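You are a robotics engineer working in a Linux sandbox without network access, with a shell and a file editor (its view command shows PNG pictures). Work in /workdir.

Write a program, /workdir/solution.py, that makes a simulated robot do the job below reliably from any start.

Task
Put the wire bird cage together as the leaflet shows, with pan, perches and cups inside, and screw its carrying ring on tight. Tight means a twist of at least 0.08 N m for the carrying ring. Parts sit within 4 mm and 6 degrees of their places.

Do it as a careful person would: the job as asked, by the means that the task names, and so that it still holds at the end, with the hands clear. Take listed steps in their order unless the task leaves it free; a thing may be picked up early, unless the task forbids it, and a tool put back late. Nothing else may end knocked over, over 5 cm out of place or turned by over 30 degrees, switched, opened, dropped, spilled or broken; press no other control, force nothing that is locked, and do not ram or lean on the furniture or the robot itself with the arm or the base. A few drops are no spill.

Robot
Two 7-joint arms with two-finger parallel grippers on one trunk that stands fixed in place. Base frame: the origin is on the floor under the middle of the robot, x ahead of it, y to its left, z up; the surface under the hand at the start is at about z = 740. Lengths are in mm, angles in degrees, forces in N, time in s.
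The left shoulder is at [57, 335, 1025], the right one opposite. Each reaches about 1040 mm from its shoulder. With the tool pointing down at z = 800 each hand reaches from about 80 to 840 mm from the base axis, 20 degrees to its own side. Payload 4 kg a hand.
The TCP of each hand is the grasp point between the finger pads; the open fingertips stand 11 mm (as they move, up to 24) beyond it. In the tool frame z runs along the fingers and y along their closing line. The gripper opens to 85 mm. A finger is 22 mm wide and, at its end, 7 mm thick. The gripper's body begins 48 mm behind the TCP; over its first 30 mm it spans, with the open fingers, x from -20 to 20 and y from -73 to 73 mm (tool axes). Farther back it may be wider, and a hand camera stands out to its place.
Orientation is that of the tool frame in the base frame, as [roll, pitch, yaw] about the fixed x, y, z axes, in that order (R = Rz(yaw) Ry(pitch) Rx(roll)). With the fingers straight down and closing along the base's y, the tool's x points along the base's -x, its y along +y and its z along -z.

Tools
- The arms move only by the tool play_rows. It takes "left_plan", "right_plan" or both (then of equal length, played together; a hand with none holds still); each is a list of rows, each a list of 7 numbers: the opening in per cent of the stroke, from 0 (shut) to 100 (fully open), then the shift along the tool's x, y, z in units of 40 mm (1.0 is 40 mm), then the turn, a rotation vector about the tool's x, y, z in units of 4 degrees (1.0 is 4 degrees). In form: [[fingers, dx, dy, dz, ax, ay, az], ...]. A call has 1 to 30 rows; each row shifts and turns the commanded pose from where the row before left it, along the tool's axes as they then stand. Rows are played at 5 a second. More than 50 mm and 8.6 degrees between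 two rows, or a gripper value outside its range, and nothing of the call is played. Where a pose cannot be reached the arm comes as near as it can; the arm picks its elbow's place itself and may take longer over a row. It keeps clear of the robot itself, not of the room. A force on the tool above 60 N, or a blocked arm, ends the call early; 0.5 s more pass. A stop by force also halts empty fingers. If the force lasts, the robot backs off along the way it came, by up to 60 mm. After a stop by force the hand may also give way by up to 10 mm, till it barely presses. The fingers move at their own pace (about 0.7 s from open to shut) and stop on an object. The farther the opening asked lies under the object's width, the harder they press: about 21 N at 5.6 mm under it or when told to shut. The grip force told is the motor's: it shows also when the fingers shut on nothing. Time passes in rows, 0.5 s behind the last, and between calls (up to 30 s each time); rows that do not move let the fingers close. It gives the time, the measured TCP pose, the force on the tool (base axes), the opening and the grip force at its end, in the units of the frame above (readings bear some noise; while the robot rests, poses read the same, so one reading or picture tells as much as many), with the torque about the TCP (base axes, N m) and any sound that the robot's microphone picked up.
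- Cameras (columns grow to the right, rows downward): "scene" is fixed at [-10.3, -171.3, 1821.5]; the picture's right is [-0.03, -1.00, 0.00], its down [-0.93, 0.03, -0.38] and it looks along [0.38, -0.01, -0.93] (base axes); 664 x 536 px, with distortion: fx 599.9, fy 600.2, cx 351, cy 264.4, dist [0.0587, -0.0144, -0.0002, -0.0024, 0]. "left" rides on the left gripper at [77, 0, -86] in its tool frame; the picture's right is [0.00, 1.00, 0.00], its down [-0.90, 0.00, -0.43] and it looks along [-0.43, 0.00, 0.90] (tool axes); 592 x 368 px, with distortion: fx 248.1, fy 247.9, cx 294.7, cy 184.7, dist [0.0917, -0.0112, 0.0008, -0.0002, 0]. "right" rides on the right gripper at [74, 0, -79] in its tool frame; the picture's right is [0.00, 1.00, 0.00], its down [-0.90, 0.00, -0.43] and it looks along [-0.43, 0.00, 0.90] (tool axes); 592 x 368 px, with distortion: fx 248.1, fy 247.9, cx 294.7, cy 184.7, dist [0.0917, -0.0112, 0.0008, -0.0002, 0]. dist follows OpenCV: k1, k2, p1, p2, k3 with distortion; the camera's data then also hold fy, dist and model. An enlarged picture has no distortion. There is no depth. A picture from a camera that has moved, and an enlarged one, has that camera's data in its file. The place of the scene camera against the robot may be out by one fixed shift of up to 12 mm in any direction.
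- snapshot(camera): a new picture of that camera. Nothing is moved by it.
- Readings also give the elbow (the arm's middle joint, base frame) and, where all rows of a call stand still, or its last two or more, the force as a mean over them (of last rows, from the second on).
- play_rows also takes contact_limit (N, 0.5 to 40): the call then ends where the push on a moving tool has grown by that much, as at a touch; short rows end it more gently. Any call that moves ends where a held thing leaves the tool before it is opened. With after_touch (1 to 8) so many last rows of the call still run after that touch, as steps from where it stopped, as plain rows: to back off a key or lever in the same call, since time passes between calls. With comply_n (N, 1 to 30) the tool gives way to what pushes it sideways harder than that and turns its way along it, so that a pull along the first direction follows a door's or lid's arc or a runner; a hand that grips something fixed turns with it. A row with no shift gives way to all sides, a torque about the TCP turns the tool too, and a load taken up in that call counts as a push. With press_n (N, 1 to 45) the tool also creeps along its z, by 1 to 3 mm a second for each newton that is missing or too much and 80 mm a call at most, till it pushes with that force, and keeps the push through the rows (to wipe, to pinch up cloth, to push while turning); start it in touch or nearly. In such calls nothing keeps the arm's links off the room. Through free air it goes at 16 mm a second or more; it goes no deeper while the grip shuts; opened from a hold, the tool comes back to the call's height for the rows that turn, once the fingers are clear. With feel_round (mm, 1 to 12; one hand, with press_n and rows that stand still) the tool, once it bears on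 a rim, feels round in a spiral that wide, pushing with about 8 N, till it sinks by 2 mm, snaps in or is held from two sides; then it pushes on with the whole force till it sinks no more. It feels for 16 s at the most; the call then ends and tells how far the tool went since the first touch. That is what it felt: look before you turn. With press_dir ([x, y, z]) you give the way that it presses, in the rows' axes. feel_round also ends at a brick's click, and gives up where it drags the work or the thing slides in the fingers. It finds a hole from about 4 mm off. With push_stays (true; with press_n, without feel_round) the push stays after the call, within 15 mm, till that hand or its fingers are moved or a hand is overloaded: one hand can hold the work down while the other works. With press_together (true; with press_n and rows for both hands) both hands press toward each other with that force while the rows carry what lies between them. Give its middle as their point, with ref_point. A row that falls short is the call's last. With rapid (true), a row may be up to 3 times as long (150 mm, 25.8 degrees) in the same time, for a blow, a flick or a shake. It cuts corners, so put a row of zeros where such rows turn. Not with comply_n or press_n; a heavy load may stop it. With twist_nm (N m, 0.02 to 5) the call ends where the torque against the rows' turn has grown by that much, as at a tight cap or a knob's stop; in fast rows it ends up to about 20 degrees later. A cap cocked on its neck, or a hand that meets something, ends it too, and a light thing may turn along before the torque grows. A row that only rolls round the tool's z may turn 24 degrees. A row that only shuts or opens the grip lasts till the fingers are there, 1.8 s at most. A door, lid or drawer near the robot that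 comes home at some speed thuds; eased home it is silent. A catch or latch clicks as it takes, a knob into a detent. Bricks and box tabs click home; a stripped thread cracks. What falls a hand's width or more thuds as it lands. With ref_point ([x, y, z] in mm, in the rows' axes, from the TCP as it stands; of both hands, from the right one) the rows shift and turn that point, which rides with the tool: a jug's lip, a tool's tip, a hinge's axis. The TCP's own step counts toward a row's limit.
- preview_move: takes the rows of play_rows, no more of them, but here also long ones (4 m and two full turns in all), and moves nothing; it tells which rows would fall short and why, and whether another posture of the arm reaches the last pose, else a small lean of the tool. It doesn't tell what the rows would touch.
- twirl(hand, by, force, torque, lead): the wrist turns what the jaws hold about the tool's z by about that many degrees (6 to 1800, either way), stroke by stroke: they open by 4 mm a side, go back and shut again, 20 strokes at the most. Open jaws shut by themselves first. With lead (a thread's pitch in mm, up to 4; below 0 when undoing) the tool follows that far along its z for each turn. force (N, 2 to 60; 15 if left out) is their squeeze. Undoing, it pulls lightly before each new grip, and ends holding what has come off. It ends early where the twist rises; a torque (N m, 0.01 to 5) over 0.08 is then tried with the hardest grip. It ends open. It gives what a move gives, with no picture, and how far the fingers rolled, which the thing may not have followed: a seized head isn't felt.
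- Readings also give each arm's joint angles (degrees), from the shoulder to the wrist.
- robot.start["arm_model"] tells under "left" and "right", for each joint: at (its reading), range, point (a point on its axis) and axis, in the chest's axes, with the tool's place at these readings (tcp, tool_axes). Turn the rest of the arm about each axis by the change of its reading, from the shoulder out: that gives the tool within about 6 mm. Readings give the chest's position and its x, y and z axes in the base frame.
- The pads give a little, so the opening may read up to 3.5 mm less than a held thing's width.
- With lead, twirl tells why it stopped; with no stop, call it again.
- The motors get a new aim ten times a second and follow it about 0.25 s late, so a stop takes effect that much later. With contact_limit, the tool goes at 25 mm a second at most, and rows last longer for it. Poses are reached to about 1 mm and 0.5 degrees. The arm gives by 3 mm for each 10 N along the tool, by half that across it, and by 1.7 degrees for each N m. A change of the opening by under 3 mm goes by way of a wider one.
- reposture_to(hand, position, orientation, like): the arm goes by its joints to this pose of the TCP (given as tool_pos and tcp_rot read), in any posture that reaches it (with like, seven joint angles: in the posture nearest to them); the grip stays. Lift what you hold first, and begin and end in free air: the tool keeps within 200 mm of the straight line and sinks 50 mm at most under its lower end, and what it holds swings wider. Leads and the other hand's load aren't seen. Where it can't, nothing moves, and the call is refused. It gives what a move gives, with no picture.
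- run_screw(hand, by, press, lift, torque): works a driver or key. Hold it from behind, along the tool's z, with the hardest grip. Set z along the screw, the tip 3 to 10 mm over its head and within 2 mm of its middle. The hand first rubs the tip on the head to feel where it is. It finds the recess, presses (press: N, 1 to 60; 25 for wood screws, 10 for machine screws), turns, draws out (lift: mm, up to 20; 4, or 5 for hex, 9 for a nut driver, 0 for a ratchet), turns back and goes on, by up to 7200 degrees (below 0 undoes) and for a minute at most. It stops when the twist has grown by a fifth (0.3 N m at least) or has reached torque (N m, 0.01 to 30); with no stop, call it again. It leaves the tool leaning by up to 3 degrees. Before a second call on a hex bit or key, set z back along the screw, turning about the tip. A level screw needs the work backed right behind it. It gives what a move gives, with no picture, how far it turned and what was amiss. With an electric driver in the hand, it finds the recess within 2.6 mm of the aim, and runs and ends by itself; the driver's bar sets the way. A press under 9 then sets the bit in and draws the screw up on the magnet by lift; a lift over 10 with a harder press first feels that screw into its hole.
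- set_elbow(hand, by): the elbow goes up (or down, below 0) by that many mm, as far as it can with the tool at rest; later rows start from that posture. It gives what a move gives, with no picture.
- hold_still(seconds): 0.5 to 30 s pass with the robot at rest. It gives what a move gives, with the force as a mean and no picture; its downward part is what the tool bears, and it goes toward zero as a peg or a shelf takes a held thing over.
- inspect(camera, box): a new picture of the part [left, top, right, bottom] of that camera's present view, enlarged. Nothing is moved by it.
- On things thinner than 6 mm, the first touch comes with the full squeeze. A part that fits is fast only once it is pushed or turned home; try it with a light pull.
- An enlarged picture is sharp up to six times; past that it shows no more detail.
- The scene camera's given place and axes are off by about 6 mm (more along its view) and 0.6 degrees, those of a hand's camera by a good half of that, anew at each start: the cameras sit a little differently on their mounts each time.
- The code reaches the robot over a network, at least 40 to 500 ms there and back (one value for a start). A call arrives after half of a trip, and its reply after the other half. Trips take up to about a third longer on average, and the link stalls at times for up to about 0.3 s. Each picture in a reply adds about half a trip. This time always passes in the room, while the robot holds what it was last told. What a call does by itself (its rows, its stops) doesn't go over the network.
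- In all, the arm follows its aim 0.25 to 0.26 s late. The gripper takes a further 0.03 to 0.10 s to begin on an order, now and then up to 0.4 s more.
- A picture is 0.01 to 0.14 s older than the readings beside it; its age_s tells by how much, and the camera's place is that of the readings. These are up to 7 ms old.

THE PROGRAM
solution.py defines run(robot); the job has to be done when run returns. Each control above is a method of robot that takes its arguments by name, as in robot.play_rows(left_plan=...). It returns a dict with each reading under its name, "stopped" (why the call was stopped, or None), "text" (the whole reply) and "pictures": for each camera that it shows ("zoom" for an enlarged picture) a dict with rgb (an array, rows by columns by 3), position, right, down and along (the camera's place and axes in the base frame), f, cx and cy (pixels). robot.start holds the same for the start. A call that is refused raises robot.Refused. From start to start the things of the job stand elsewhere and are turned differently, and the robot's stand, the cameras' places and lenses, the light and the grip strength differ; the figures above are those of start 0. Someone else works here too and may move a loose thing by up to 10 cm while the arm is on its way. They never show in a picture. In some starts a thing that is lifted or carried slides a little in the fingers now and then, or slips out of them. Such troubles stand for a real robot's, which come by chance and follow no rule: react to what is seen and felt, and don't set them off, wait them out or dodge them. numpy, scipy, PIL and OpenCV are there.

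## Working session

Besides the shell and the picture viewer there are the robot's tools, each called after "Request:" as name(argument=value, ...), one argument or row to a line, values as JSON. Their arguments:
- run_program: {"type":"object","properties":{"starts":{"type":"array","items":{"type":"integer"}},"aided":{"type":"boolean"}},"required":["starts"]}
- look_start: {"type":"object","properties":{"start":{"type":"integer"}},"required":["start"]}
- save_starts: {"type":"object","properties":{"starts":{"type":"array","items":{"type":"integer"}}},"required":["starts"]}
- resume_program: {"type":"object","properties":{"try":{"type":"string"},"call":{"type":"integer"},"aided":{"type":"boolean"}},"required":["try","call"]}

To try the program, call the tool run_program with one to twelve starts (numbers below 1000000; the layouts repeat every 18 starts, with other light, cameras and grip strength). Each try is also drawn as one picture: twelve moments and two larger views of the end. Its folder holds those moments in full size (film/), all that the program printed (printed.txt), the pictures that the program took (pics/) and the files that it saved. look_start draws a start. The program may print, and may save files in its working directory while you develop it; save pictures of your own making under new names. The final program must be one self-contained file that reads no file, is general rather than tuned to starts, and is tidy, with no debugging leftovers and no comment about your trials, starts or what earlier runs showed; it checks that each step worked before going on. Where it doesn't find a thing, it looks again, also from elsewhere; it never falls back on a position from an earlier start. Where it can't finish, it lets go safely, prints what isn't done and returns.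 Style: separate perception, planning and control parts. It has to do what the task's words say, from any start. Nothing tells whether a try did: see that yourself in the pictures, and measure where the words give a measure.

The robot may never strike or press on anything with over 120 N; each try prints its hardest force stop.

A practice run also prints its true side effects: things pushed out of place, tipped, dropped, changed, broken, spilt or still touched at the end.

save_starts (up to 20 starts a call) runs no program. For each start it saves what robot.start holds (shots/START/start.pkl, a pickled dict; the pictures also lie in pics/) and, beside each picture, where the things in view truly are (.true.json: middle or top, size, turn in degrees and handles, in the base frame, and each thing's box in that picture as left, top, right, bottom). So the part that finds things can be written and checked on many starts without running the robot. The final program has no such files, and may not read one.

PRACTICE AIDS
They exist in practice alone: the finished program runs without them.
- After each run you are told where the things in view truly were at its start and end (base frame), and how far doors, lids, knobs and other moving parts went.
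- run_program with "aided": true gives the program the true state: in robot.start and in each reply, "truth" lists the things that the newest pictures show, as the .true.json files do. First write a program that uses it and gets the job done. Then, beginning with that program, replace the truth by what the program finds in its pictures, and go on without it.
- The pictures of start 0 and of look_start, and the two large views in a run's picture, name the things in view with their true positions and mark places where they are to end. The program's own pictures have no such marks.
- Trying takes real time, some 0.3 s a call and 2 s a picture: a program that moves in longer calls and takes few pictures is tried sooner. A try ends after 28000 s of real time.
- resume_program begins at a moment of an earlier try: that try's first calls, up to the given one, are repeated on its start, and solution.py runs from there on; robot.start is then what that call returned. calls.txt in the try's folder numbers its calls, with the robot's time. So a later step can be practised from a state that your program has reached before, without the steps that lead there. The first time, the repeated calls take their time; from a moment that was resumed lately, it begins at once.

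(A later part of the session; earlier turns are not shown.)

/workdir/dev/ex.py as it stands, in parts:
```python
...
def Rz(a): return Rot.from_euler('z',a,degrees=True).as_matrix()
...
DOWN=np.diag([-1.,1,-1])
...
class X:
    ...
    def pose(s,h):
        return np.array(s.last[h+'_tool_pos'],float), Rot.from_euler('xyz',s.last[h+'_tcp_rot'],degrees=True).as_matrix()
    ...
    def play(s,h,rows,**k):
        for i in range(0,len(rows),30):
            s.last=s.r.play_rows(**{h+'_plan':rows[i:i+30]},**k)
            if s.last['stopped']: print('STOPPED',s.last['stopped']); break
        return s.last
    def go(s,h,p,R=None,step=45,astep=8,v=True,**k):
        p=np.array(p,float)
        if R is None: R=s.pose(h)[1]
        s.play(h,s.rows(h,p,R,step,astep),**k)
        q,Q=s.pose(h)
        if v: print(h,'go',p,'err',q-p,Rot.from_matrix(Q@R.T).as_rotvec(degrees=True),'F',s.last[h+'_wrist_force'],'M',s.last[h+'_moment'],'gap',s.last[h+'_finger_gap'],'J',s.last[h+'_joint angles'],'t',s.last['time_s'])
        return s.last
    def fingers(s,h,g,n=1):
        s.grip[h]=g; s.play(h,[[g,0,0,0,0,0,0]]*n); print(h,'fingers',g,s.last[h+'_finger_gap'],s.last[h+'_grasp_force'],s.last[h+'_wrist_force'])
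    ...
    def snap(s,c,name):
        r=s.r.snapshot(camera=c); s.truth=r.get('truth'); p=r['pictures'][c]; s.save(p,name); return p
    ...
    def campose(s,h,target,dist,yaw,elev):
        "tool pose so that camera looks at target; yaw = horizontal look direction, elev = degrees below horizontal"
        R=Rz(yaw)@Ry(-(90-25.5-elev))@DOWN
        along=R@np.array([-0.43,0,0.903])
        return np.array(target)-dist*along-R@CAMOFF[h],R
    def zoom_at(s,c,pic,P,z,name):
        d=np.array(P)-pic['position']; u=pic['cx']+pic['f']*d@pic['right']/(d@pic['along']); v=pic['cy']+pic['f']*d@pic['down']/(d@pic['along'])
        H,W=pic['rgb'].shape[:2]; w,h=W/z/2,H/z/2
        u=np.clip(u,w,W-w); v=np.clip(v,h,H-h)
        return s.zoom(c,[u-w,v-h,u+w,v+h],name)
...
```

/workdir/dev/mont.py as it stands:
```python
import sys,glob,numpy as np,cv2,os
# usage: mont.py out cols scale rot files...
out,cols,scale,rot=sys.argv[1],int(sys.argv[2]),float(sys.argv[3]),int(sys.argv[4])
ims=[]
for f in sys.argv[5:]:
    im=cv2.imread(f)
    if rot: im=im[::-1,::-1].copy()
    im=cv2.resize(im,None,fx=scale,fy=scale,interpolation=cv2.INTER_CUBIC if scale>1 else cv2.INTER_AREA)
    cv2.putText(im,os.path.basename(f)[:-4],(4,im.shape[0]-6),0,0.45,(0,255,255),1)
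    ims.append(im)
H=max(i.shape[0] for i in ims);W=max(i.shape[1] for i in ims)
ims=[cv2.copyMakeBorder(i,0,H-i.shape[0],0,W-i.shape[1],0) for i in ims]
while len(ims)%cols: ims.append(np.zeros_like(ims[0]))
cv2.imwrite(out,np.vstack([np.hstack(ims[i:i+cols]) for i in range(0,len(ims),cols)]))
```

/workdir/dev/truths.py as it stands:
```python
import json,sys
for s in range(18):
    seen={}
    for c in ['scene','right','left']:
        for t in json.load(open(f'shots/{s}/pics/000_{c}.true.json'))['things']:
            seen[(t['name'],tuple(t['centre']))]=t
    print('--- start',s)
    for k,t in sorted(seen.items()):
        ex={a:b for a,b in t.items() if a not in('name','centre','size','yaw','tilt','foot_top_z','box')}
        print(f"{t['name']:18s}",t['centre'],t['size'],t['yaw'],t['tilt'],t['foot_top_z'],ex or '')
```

View /workdir/view/a.png

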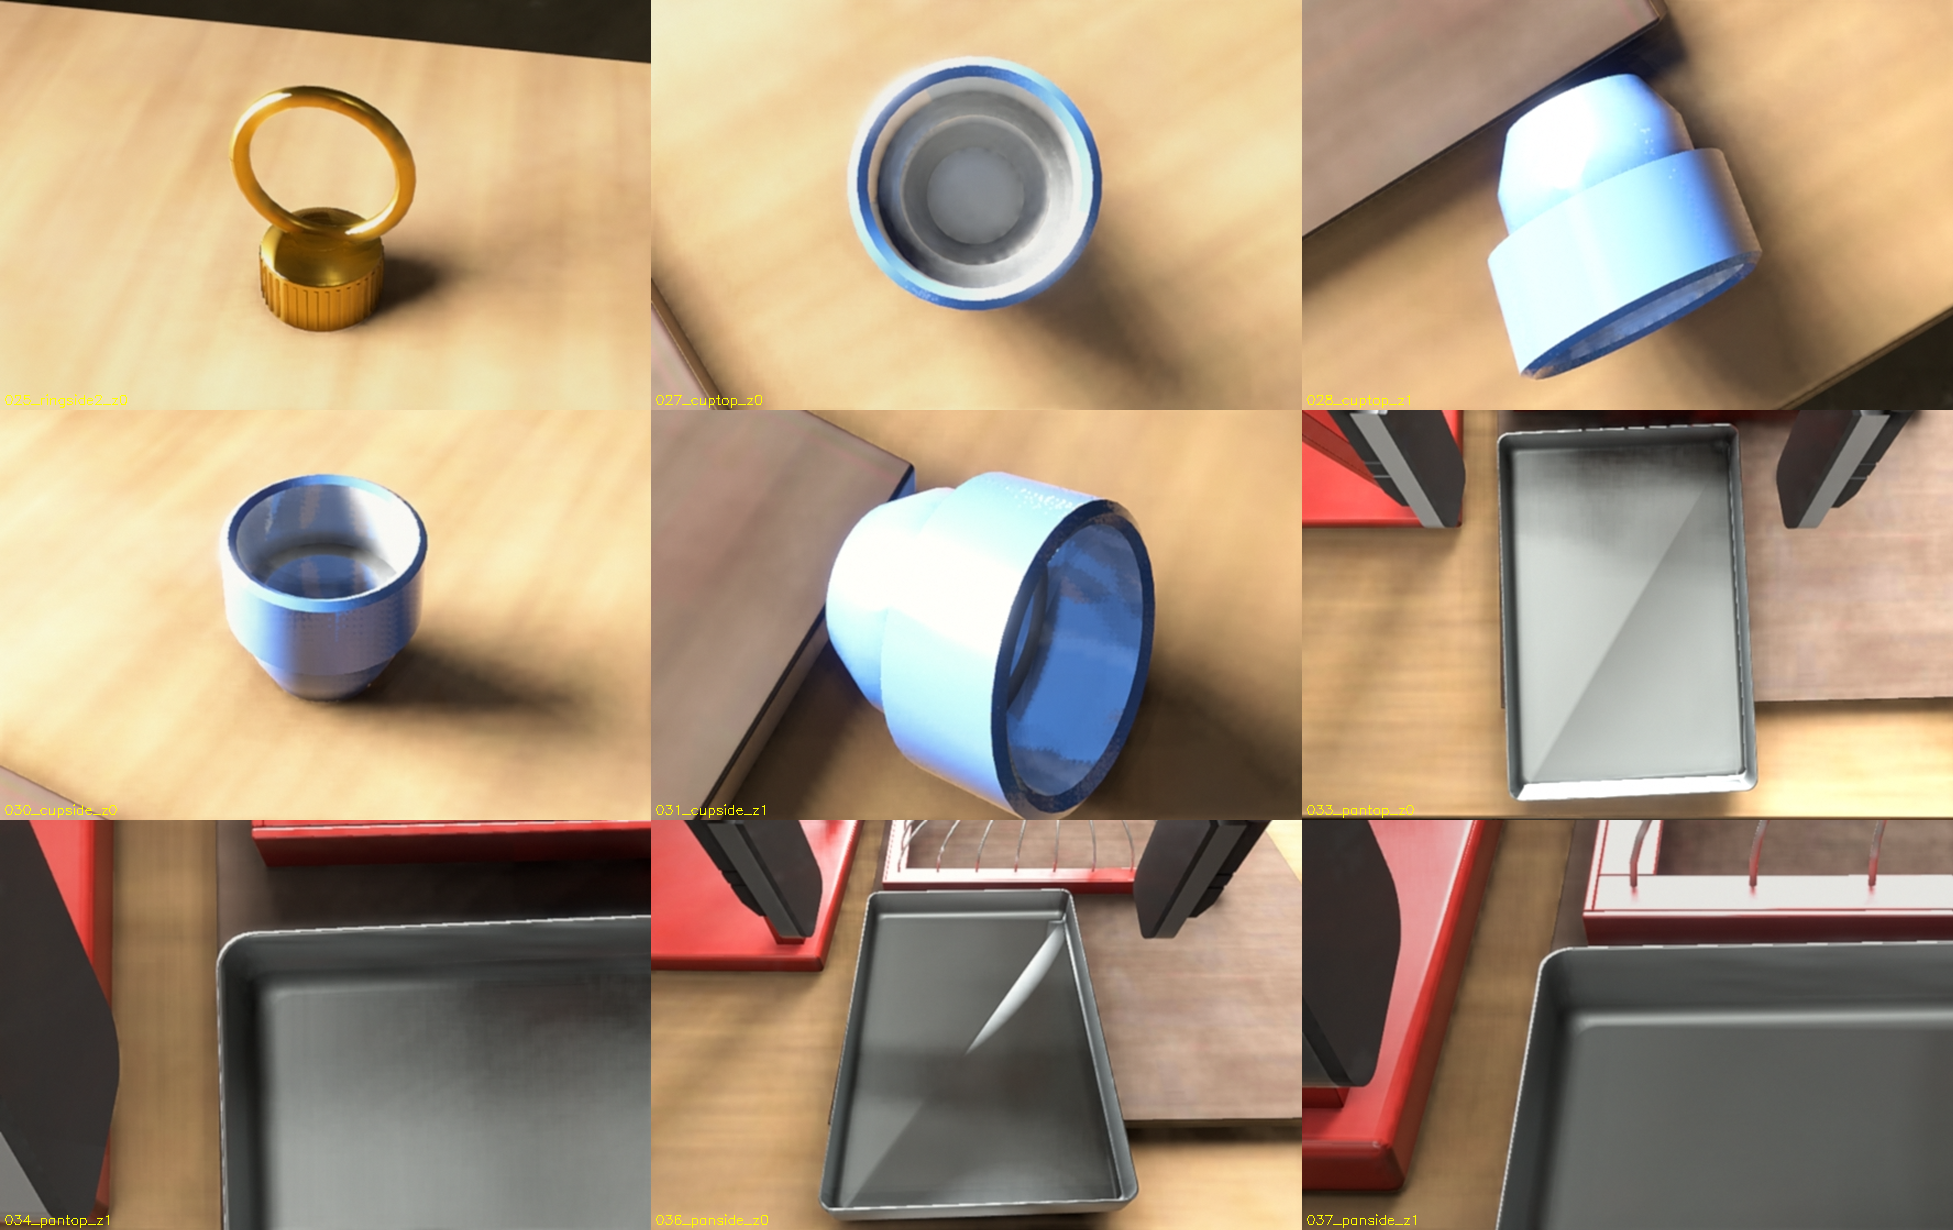

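View /workdir/view/b.png

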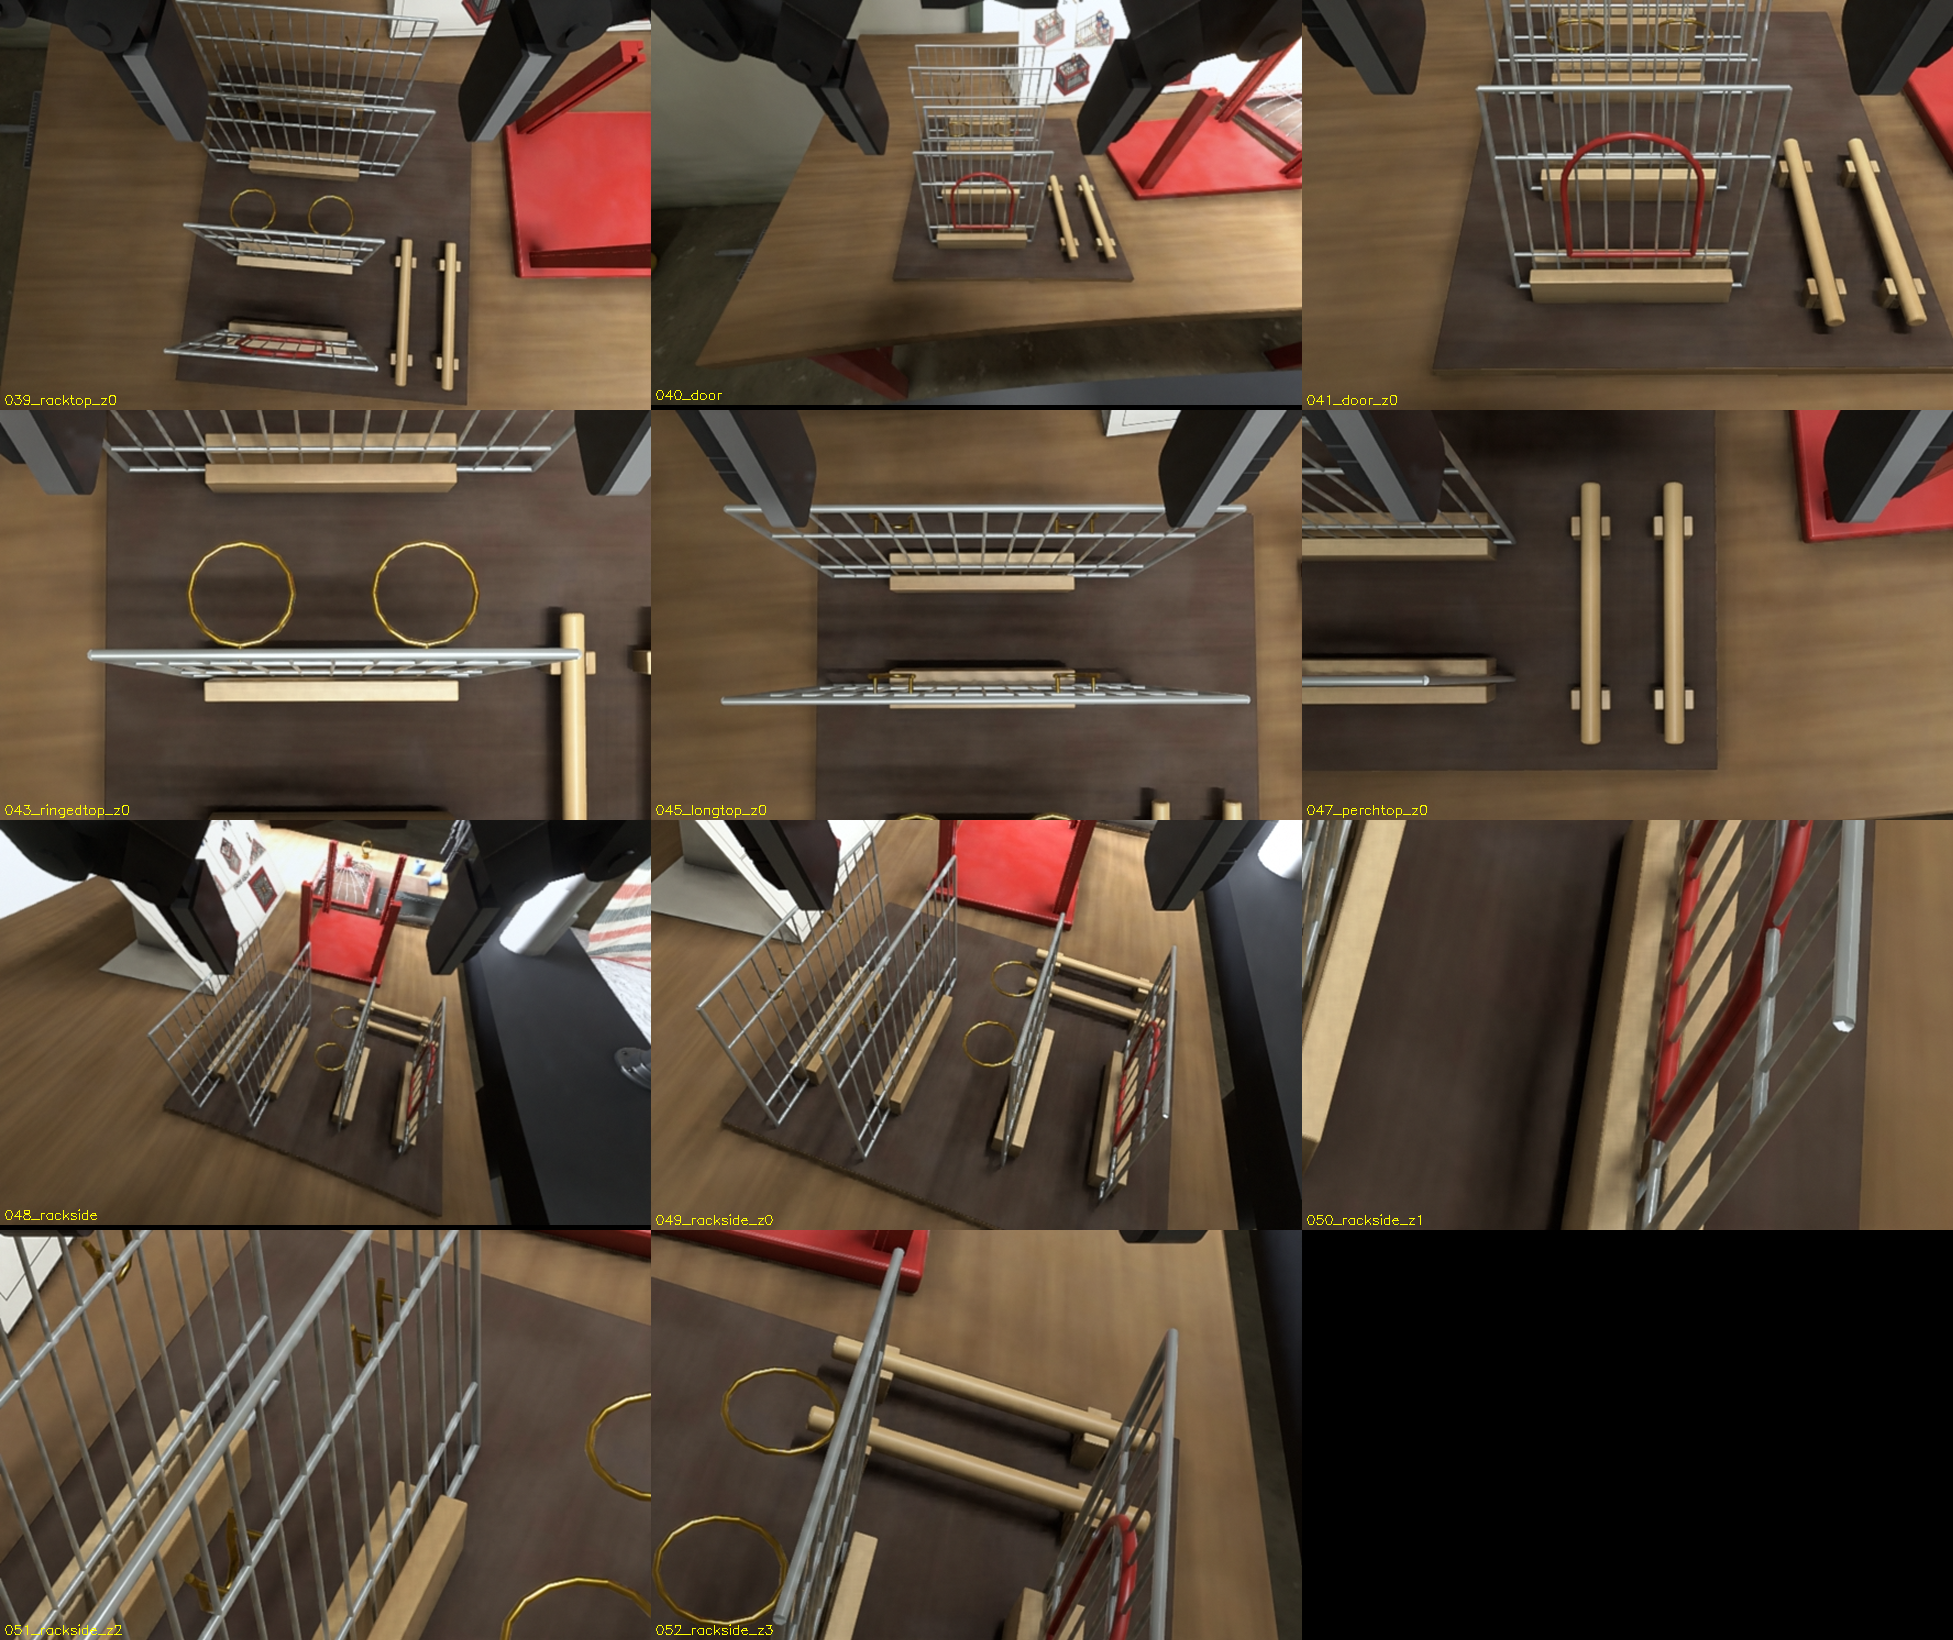

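```bash
cd /workdir
cat > dev/e3.py <<'E'
def run(robot):
    t0=time.time()
    x=X(robot); h='right'
    def show(tag):
        p,R=x.pose(h); print(tag,p,Rot.from_matrix(R@DOWN.T).as_rotvec(degrees=True),x.last['time_s'],x.last[h+'_wrist_force'],x.last[h+'_moment'])
    x.go(h,[450,-250,1030],DOWN)
    for i in range(3): x.last=robot.hold_still(seconds=0.5); show('still')
    for i in range(2): x.play(h,[[100,0,0,0,0,0,0]]); show('zero')
    for ax in range(3):
        for d in (0.3,0.3,0.3,0.3,-0.3,-0.3,-0.3,-0.3,1,1,-1,-1):
            r=[100,0,0,0,0,0,0]; r[1+ax]=d/40; x.play(h,[r]); show(f'ax{ax} {d}')
    for d in (0.2,0.2,0.2,-0.2,-0.2,-0.2):
        x.play(h,[[100,0,0,0,d/4,0,0]]); show(f'rx {d}')
    print('real',time.time()-t0)
    # look at the right gripper with the left camera
    x.go(h,[450,-150,1000],DOWN)
    p,R=x.campose('left',[430,-150,1080],420,-90,20)
    for k in range(2):
        try:
            x.last=robot.reposture_to(hand='left',position=list(map(float,p)),orientation=list(map(float,Rot.from_matrix(R@Rz(180)).as_euler('xyz',degrees=True)))); print(x.last['text']); break
        except robot.Refused as e: print('refused',e); break
    pic=x.snap('left','grip'); x.zoom_at('left',pic,[430,-150,1080],1.8,'gripz')
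    x.go(h,[450,-150,1000],Rz(-90)@DOWN)
    for g in (100,55,35,0):
        x.fingers(h,g); x.zoom_at('left',pic,[450,-150,1050],2.4,f'grip{g}')
    x.go(h,[450,-150,1000],Rz(-180)@DOWN)
    x.zoom_at('left',pic,[480,-150,1060],2.4,'gripz')
    print('real',time.time()-t0)
E
cat dev/ex.py dev/e3.py > solution.py
```

```text
(no output)
```

Request:
run_program(
  starts=[16],
)

```text
start 16: the program ran to its end; ended at 56 s after 63 calls; force stops 0; side effects: none; picture: runs/006_start16/film.png
truly, at the start (base frame, mm): cage base middle [461.0, -170.0, 818.0], turned -90.0 degrees; tin pan middle [328.0, -378.0, 758.0], turned -177.0 degrees; cage roof middle [519.0, -426.0, 791.0], turned -89.0 degrees; long cage wall middle [565.0, 156.0, 819.0], turned -95.0 degrees; long cage wall middle [495.0, 162.0, 819.0], turned -95.0 degrees; ringed cage wall middle [418.0, 169.0, 817.0], turned -95.0 degrees; cage door wall middle [322.0, 177.0, 819.0], turned -95.0 degrees; wooden perch middle [343.0, 68.0, 764.0], turned -95.0 degrees; blue feed cup middle [264.0, -584.0, 757.0], turned -107.0 degrees; wooden perch middle [340.0, 25.0, 764.0], turned -95.0 degrees; blue feed cup middle [316.0, -656.0, 756.0], turned 84.0 degrees; carrying ring middle [494.0, -698.0, 765.0], turned -4.0 degrees; leaflet middle [745.0, -138.0, 873.0], turned -88.0 degrees; parts board middle [429.0, 133.0, 755.0], turned -95.0 degrees; parts board middle [445.0, -453.0, 744.0], turned -89.0 degrees
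truly, at the end (base frame, mm): cage base middle [461.0, -170.0, 818.0], turned -90.0 degrees; tin pan middle [328.0, -378.0, 758.0], turned -177.0 degrees; cage roof middle [519.0, -426.0, 791.0], turned -89.0 degrees; long cage wall middle [565.0, 156.0, 819.0], turned -95.0 degrees; long cage wall middle [495.0, 162.0, 819.0], turned -95.0 degrees; ringed cage wall middle [418.0, 169.0, 817.0], turned -95.0 degrees; cage door wall middle [322.0, 177.0, 819.0], turned -95.0 degrees; wooden perch middle [343.0, 68.0, 764.0], turned -95.0 degrees; blue feed cup middle [264.0, -584.0, 757.0], turned -107.0 degrees; wooden perch middle [340.0, 25.0, 764.0], turned -95.0 degrees; blue feed cup middle [316.0, -656.0, 756.0], turned 84.0 degrees; carrying ring middle [494.0, -698.0, 765.0], turned -4.0 degrees; leaflet middle [745.0, -138.0, 873.0], turned -88.0 degrees; parts board middle [429.0, 133.0, 755.0], turned -95.0 degrees; parts board middle [445.0, -453.0, 744.0], turned -89.0 degrees
2]
ax2 -0.3 [ 450.1 -249.7 1028.5] [-0.   0.  -0.1] 30.1 [0.6, 0.9, -0.1] [0.01, 0.01, -0.02]
ax2 -0.3 [ 450.1 -249.7 1028.5] [-0.   0.  -0.1] 30.8 [-0.1, -0.5, 0.3] [-0.01, -0.02, 0.0]
ax2 1 [ 450.1 -249.7 1028.5] [-0.   0.  -0.1] 31.6 [-0.5, 0.3, 0.2] [0.01, -0.02, -0.01]
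ax2 1 [ 451.1 -250.  1027.6] [-0.   0.  -0.1] 32.4 [-1.2, -0.4, 0.2] [0.01, 0.02, -0.02]
ax2 -1 [ 450.  -249.4 1028.5] [-0.   0.  -0.1] 33.2 [-0.5, 1.1, 0.1] [0.02, 0.01, 0.0]
ax2 -1 [ 450.2 -249.6 1029.6] [-0.   0.  -0.1] 33.9 [-0.1, -0.2, -0.4] [0.02, 0.01, -0.01]
rx 0.2 [ 450.3 -249.6 1029.6] [-0.   0.  -0.1] 34.7 [-1.0, 0.7, 1.3] [-0.01, -0.02, 0.01]
rx 0.2 [ 449.5 -250.4 1029.6] [-0.   0.  -0.1] 35.5 [0.2, 0.1, -0.3] [0.01, 0.0, 0.0]
rx 0.2 [ 450.  -250.  1029.7] [-0.7 -0.1 -0. ] 36.2 [0.2, 0.5, 1.0] [-0.03, -0.01, 0.01]
rx -0.2 [ 450.  -250.2 1029.8] [-0.7 -0.2 -0.1] 37.0 [-0.1, -1.2, -0.3] [-0.01, -0.01, 0.03]
rx -0.2 [ 449.7 -249.8 1030.8] [-0.2 -0.1 -0.1] 37.8 [0.5, -0.3, 0.6] [0.01, -0.02, -0.01]
rx -0.2 [ 449.6 -249.9 1029.7] [-0.2 -0.1 -0. ] 38.6 [-0.1, -0.1, -0.3] [0.02, 0.01, -0.01]
real 44.18290328979492
right go [ 450. -150. 1000.] err [ 2.2  2.4 -1.8] [ 0.3  0.3 -0.1] F [-0.1, 0.6, -0.5] M [0.03, 0.01, 0.01] gap 85.1 J [-5.4, 25.6, -44.3, 90.6, 18.2, 71.4, 137.9] t 39.9
time_s: 43.6
left_tool_pos: [430.3, 129.5, 1217.0]
left_tcp_rot: [179.7, -44.5, -89.7]
left_wrist_force: [-1.0, 0.2, -0.1]
left_moment: [-0.03, 0.0, 0.01]
left_finger_gap: 85.0
left_grasp_force: 0.1
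left_joint angles: [-6.6, 7.9, -4.6, 82.9, -43.8, 91.0, 91.8]
left_elbow: [114.0, 343.3, 1443.1]
right_tool_pos: [452.3, -147.4, 999.1]
right_tcp_rot: [179.7, -0.3, 179.9]
right_wrist_force: [0.6, 0.3, 0.3]
right_moment: [-0.01, 0.03, -0.01]
right_finger_gap: 85.1
right_grasp_force: 0.2
right_joint angles: [-5.5, 25.5, -44.3, 90.6, 18.1, 71.5, 138.0]
right_elbow: [237.2, -354.1, 1405.6]
chest position: [0.0, -0.1, 1024.9]
chest axes: [[1.0, 0.0, 0.0], [0.0, 1.0, 0.0], [0.0, 0.0, 1.0]]
right go [ 450. -150. 1000.] err [-1.9 -3.   2. ] [-0.3 -0.3  0. ] F [0.2, 1.2, 0.6] M [0.0, -0.01, 0.01] gap 85.1 J [7.5, 20.3, -23.7, 92.0, 9.0, 69.5, 56.9] t 47.2
right fingers 100 85.1 0.1 [0.5, 0.5, -0.7]
right fingers 55 46.9 0.1 [-0.2, -0.9, -0.2]
right fingers 35 30.5 0.1 [0.7, -0.5, -0.1]
right fingers 0 0.0 14.7 [0.3, -0.1, -0.5]
right go [ 450. -150. 1000.] err [ 0.1  0.9 -0.4] [ 0.1  0.2 -0.3] F [0.4, 0.2, -0.5] M [-0.01, -0.03, 0.02] gap 0.0 J [20.5, 19.3, -5.7, 91.9, 1.8, 69.0, -26.8] t 56.0
real 71.02707433700562
```

```bash
cd /workdir; cut -c1-150 runs/006_start16/printed.txt
```

```text
right go [ 450. -250. 1030.] err [-2.8  1.1 -0.5] [ 0.1 -0.2  0. ] F [0.2, -0.6, 0.8] M [-0.02, -0.01, -0.02] gap 85.1 J [-22.1, 18.3, -45.1, 93.6, 13
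still [ 447.7 -248.5 1029.3] [-0.   0.  -0.1] 2.3 [0.1, -1.2, 0.0] [-0.01, 0.02, -0.03]
still [ 447.7 -248.5 1029.3] [-0.   0.  -0.1] 3.3 [-0.2, -0.8, 0.0] [0.01, 0.01, -0.01]
still [ 447.7 -248.5 1029.3] [-0.   0.  -0.1] 4.4 [0.5, 0.2, 0.2] [-0.01, -0.01, 0.01]
zero [ 447.7 -248.5 1029.3] [-0.   0.  -0.1] 5.2 [0.2, 0.3, -0.5] [-0.02, 0.03, 0.0]
zero [ 447.7 -248.5 1029.3] [-0.   0.  -0.1] 6.0 [-0.6, 0.1, 0.1] [0.0, -0.01, -0.01]
ax0 0.3 [ 448.6 -249.1 1029.4] [-0.   0.  -0.1] 6.7 [0.1, 0.3, 0.1] [0.0, 0.01, 0.01]
ax0 0.3 [ 448.6 -249.1 1029.3] [-0.   0.  -0.1] 7.5 [-0.2, -0.5, 0.6] [-0.01, 0.01, 0.02]
ax0 0.3 [ 448.6 -249.1 1029.3] [-0.   0.  -0.1] 8.3 [0.2, 0.1, -0.1] [0.03, 0.0, 0.03]
ax0 0.3 [ 449.2 -249.8 1029.4] [-0.   0.  -0.1] 9.1 [0.9, 0.7, 0.4] [-0.03, -0.01, 0.02]
ax0 -0.3 [ 449.2 -249.8 1029.3] [-0.   0.  -0.1] 9.8 [-0.1, 0.0, 0.1] [-0.01, -0.02, 0.02]
ax0 -0.3 [ 450.2 -250.4 1029.5] [-0.   0.  -0.1] 10.6 [0.4, -0.5, 0.5] [-0.02, -0.01, 0.04]
ax0 -0.3 [ 450.1 -250.3 1029.4] [-0.   0.  -0.1] 11.4 [-0.2, -0.3, 0.9] [-0.01, 0.01, -0.03]
ax0 -0.3 [ 450.1 -250.3 1029.5] [-0.   0.  -0.1] 12.2 [-0.4, 0.1, 0.9] [0.04, -0.02, 0.0]
ax0 1 [ 450.1 -250.3 1029.5] [-0.   0.  -0.1] 12.9 [0.0, 0.4, 1.1] [0.0, -0.02, 0.0]
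ax0 1 [ 448.6 -250.  1030.1] [-0.   0.  -0.1] 13.7 [-0.8, 0.0, 0.7] [0.01, 0.01, -0.03]
ax0 -1 [ 449.4 -250.4 1029.3] [-0.   0.  -0.1] 14.5 [0.7, -0.3, -1.0] [0.02, -0.02, -0.02]
ax0 -1 [ 450.2 -251.1 1030.3] [-0.   0.  -0.1] 15.3 [0.1, 0.1, -0.6] [-0.01, -0.01, 0.0]
ax1 0.3 [ 450.8 -250.2 1030.3] [-0.   0.  -0.1] 16.1 [0.2, -0.8, -0.4] [0.0, -0.02, 0.01]
ax1 0.3 [ 451.5 -249.3 1030.2] [-0.   0.  -0.1] 16.8 [0.4, -0.4, -0.1] [0.03, 0.05, 0.01]
ax1 0.3 [ 451.5 -249.4 1030. ] [-0.   0.  -0.1] 17.6 [-0.6, 0.0, 0.4] [0.0, 0.02, 0.04]
ax1 0.3 [ 450.2 -248.5 1030. ] [-0.   0.  -0.1] 18.4 [-0.4, -0.7, 0.3] [0.01, -0.02, 0.01]
ax1 -0.3 [ 449.4 -248.  1030.2] [-0.   0.  -0.1] 19.1 [0.5, 0.3, -0.5] [0.02, -0.01, 0.0]
ax1 -0.3 [ 449.4 -248.1 1030.3] [-0.   0.  -0.1] 19.9 [0.4, -0.1, 0.1] [0.01, 0.02, -0.01]
ax1 -0.3 [ 449.4 -249.6 1029.9] [-0.   0.  -0.1] 20.7 [0.4, -1.0, -0.5] [0.0, 0.01, 0.02]
ax1 -0.3 [ 450.3 -250.2 1030.2] [-0.   0.  -0.1] 21.5 [0.1, 0.3, -0.4] [0.01, 0.01, 0.01]
ax1 1 [ 449.9 -249.8 1029.2] [-0. -0.  0.] 22.2 [-0.9, 0.0, -0.1] [0.01, 0.01, 0.0]
ax1 1 [ 449.9 -247.9 1029.3] [-0. -0.  0.] 23.0 [0.5, 0.1, -0.2] [0.04, 0.01, 0.03]
ax1 -1 [ 450.  -248.1 1029.4] [-0.   0.  -0.1] 23.8 [-0.1, -0.1, 1.2] [-0.02, -0.01, 0.0]
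ax1 -1 [ 450.2 -249.7 1029.5] [-0.   0.  -0.1] 24.6 [0.1, -0.5, 0.3] [0.03, 0.01, 0.0]
ax2 0.3 [ 450.2 -249.6 1029.6] [-0.   0.  -0.1] 25.3 [-0.5, 0.7, 0.2] [0.04, -0.02, 0.01]
ax2 0.3 [ 450.2 -249.6 1029.6] [-0.   0.  -0.1] 26.1 [-0.4, 0.2, 0.0] [0.04, 0.0, 0.0]
ax2 0.3 [ 450.1 -249.7 1028.4] [-0.   0.  -0.1] 26.9 [0.0, 0.0, -0.7] [-0.02, -0.01, 0.0]
ax2 0.3 [ 450.1 -249.7 1028.4] [-0.   0.  -0.1] 27.7 [-0.9, -0.1, -0.7] [-0.01, -0.01, -0.03]
ax2 -0.3 [ 450.1 -249.7 1028.5] [-0.   0.  -0.1] 28.5 [-0.1, -0.3, 0.3] [0.01, 0.01, 0.02]
ax2 -0.3 [ 450.1 -249.7 1028.5] [-0.   0.  -0.1] 29.3 [0.1, -0.6, -0.1] [-0.02, 0.01, -0.02]
ax2 -0.3 [ 450.1 -249.7 1028.5] [-0.   0.  -0.1] 30.1 [0.6, 0.9, -0.1] [0.01, 0.01, -0.02]
ax2 -0.3 [ 450.1 -249.7 1028.5] [-0.   0.  -0.1] 30.8 [-0.1, -0.5, 0.3] [-0.01, -0.02, 0.0]
ax2 1 [ 450.1 -249.7 1028.5] [-0.   0.  -0.1] 31.6 [-0.5, 0.3, 0.2] [0.01, -0.02, -0.01]
ax2 1 [ 451.1 -250.  1027.6] [-0.   0.  -0.1] 32.4 [-1.2, -0.4, 0.2] [0.01, 0.02, -0.02]
ax2 -1 [ 450.  -249.4 1028.5] [-0.   0.  -0.1] 33.2 [-0.5, 1.1, 0.1] [0.02, 0.01, 0.0]
ax2 -1 [ 450.2 -249.6 1029.6] [-0.   0.  -0.1] 33.9 [-0.1, -0.2, -0.4] [0.02, 0.01, -0.01]
rx 0.2 [ 450.3 -249.6 1029.6] [-0.   0.  -0.1] 34.7 [-1.0, 0.7, 1.3] [-0.01, -0.02, 0.01]
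rx 0.2 [ 449.5 -250.4 1029.6] [-0.   0.  -0.1] 35.5 [0.2, 0.1, -0.3] [0.01, 0.0, 0.0]
rx 0.2 [ 450.  -250.  1029.7] [-0.7 -0.1 -0. ] 36.2 [0.2, 0.5, 1.0] [-0.03, -0.01, 0.01]
rx -0.2 [ 450.  -250.2 1029.8] [-0.7 -0.2 -0.1] 37.0 [-0.1, -1.2, -0.3] [-0.01, -0.01, 0.03]
rx -0.2 [ 449.7 -249.8 1030.8] [-0.2 -0.1 -0.1] 37.8 [0.5, -0.3, 0.6] [0.01, -0.02, -0.01]
rx -0.2 [ 449.6 -249.9 1029.7] [-0.2 -0.1 -0. ] 38.6 [-0.1, -0.1, -0.3] [0.02, 0.01, -0.01]
real 44.18290328979492
right go [ 450. -150. 1000.] err [ 2.2  2.4 -1.8] [ 0.3  0.3 -0.1] F [-0.1, 0.6, -0.5] M [0.03, 0.01, 0.01] gap 85.1 J [-5.4, 25.6, -44.3, 90.6, 18.2,
time_s: 43.6
left_tool_pos: [430.3, 129.5, 1217.0]
left_tcp_rot: [179.7, -44.5, -89.7]
left_wrist_force: [-1.0, 0.2, -0.1]
left_moment: [-0.03, 0.0, 0.01]
left_finger_gap: 85.0
left_grasp_force: 0.1
left_joint angles: [-6.6, 7.9, -4.6, 82.9, -43.8, 91.0, 91.8]
left_elbow: [114.0, 343.3, 1443.1]
right_tool_pos: [452.3, -147.4, 999.1]
right_tcp_rot: [179.7, -0.3, 179.9]
right_wrist_force: [0.6, 0.3, 0.3]
right_moment: [-0.01, 0.03, -0.01]
right_finger_gap: 85.1
right_grasp_force: 0.2
right_joint angles: [-5.5, 25.5, -44.3, 90.6, 18.1, 71.5, 138.0]
right_elbow: [237.2, -354.1, 1405.6]
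chest position: [0.0, -0.1, 1024.9]
chest axes: [[1.0, 0.0, 0.0], [0.0, 1.0, 0.0], [0.0, 0.0, 1.0]]
right go [ 450. -150. 1000.] err [-1.9 -3.   2. ] [-0.3 -0.3  0. ] F [0.2, 1.2, 0.6] M [0.0, -0.01, 0.01] gap 85.1 J [7.5, 20.3, -23.7, 92.0, 9.0, 69.
right fingers 100 85.1 0.1 [0.5, 0.5, -0.7]
right fingers 55 46.9 0.1 [-0.2, -0.9, -0.2]
right fingers 35 30.5 0.1 [0.7, -0.5, -0.1]
right fingers 0 0.0 14.7 [0.3, -0.1, -0.5]
right go [ 450. -150. 1000.] err [ 0.1  0.9 -0.4] [ 0.1  0.2 -0.3] F [0.4, 0.2, -0.5] M [-0.01, -0.03, 0.02] gap 0.0 J [20.5, 19.3, -5.7, 91.9, 1.8, 6
real 71.02707433700562
```

```bash
cd /workdir && R=runs/006_start16; python3 dev/mont.py view/a.png 3 1.0 0 $R/00[1-6]*.png; python3 - <<'E'
import pickle,numpy as np,glob
np.set_printoptions(precision=2,suppress=True)
for f in sorted(glob.glob('/workdir/runs/006_start16/00*.pkl')):
    p=pickle.load(open(f,'rb')); P=p['tool']['right'][0]; d=P-p['position']
    print(f[-16:],p['f'],p['cx'],p['cy'],p['position'],p['along'],'tcp px',p['cx']+p['f']*d@p['right']/(d@p['along']),p['cy']+p['f']*d@p['down']/(d@p['along']),'px/mm',p['f']/(d@p['along']))
E
```

```text
t16/000_grip.pkl 248.1 294.7 184.7 [ 431.3  134.6 1332.5] [-0.   -0.33 -0.95] tcp px 281.4562209920673 88.61598909709693 px/mm 0.6093682970408377
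16/001_gripz.pkl 462.7 294.5 331.5 [ 431.2  134.4 1332.5] [-0.   -0.33 -0.95] tcp px 269.5698204118293 152.60650375262452 px/mm 1.1364816453915927
/002_grip100.pkl 608.2 326.2 435.8 [ 431.2  134.4 1332.5] [-0.   -0.33 -0.95] tcp px 299.65293713873774 190.40258460505473 px/mm 1.4978377891421688
6/003_grip55.pkl 608.2 326.2 435.8 [ 431.2  134.4 1332.5] [-0.   -0.33 -0.95] tcp px 299.60346355656236 190.40258460505473 px/mm 1.4978377891421688
6/004_grip35.pkl 608.2 326.2 435.8 [ 431.2  134.4 1332.5] [-0.   -0.33 -0.95] tcp px 299.6033522055446 190.40155720616664 px/mm 1.4978440601001437
16/005_grip0.pkl 608.2 326.2 435.8 [ 431.2  134.4 1332.5] [-0.   -0.33 -0.95] tcp px 299.6033522055446 190.40155720616664 px/mm 1.4978440601001437
16/006_gripz.pkl 612.8 376.4 439.2 [ 431.2  134.4 1332.5] [-0.   -0.33 -0.95] tcp px 346.80267246246694 199.6041875559727 px/mm 1.5049264114806238
```

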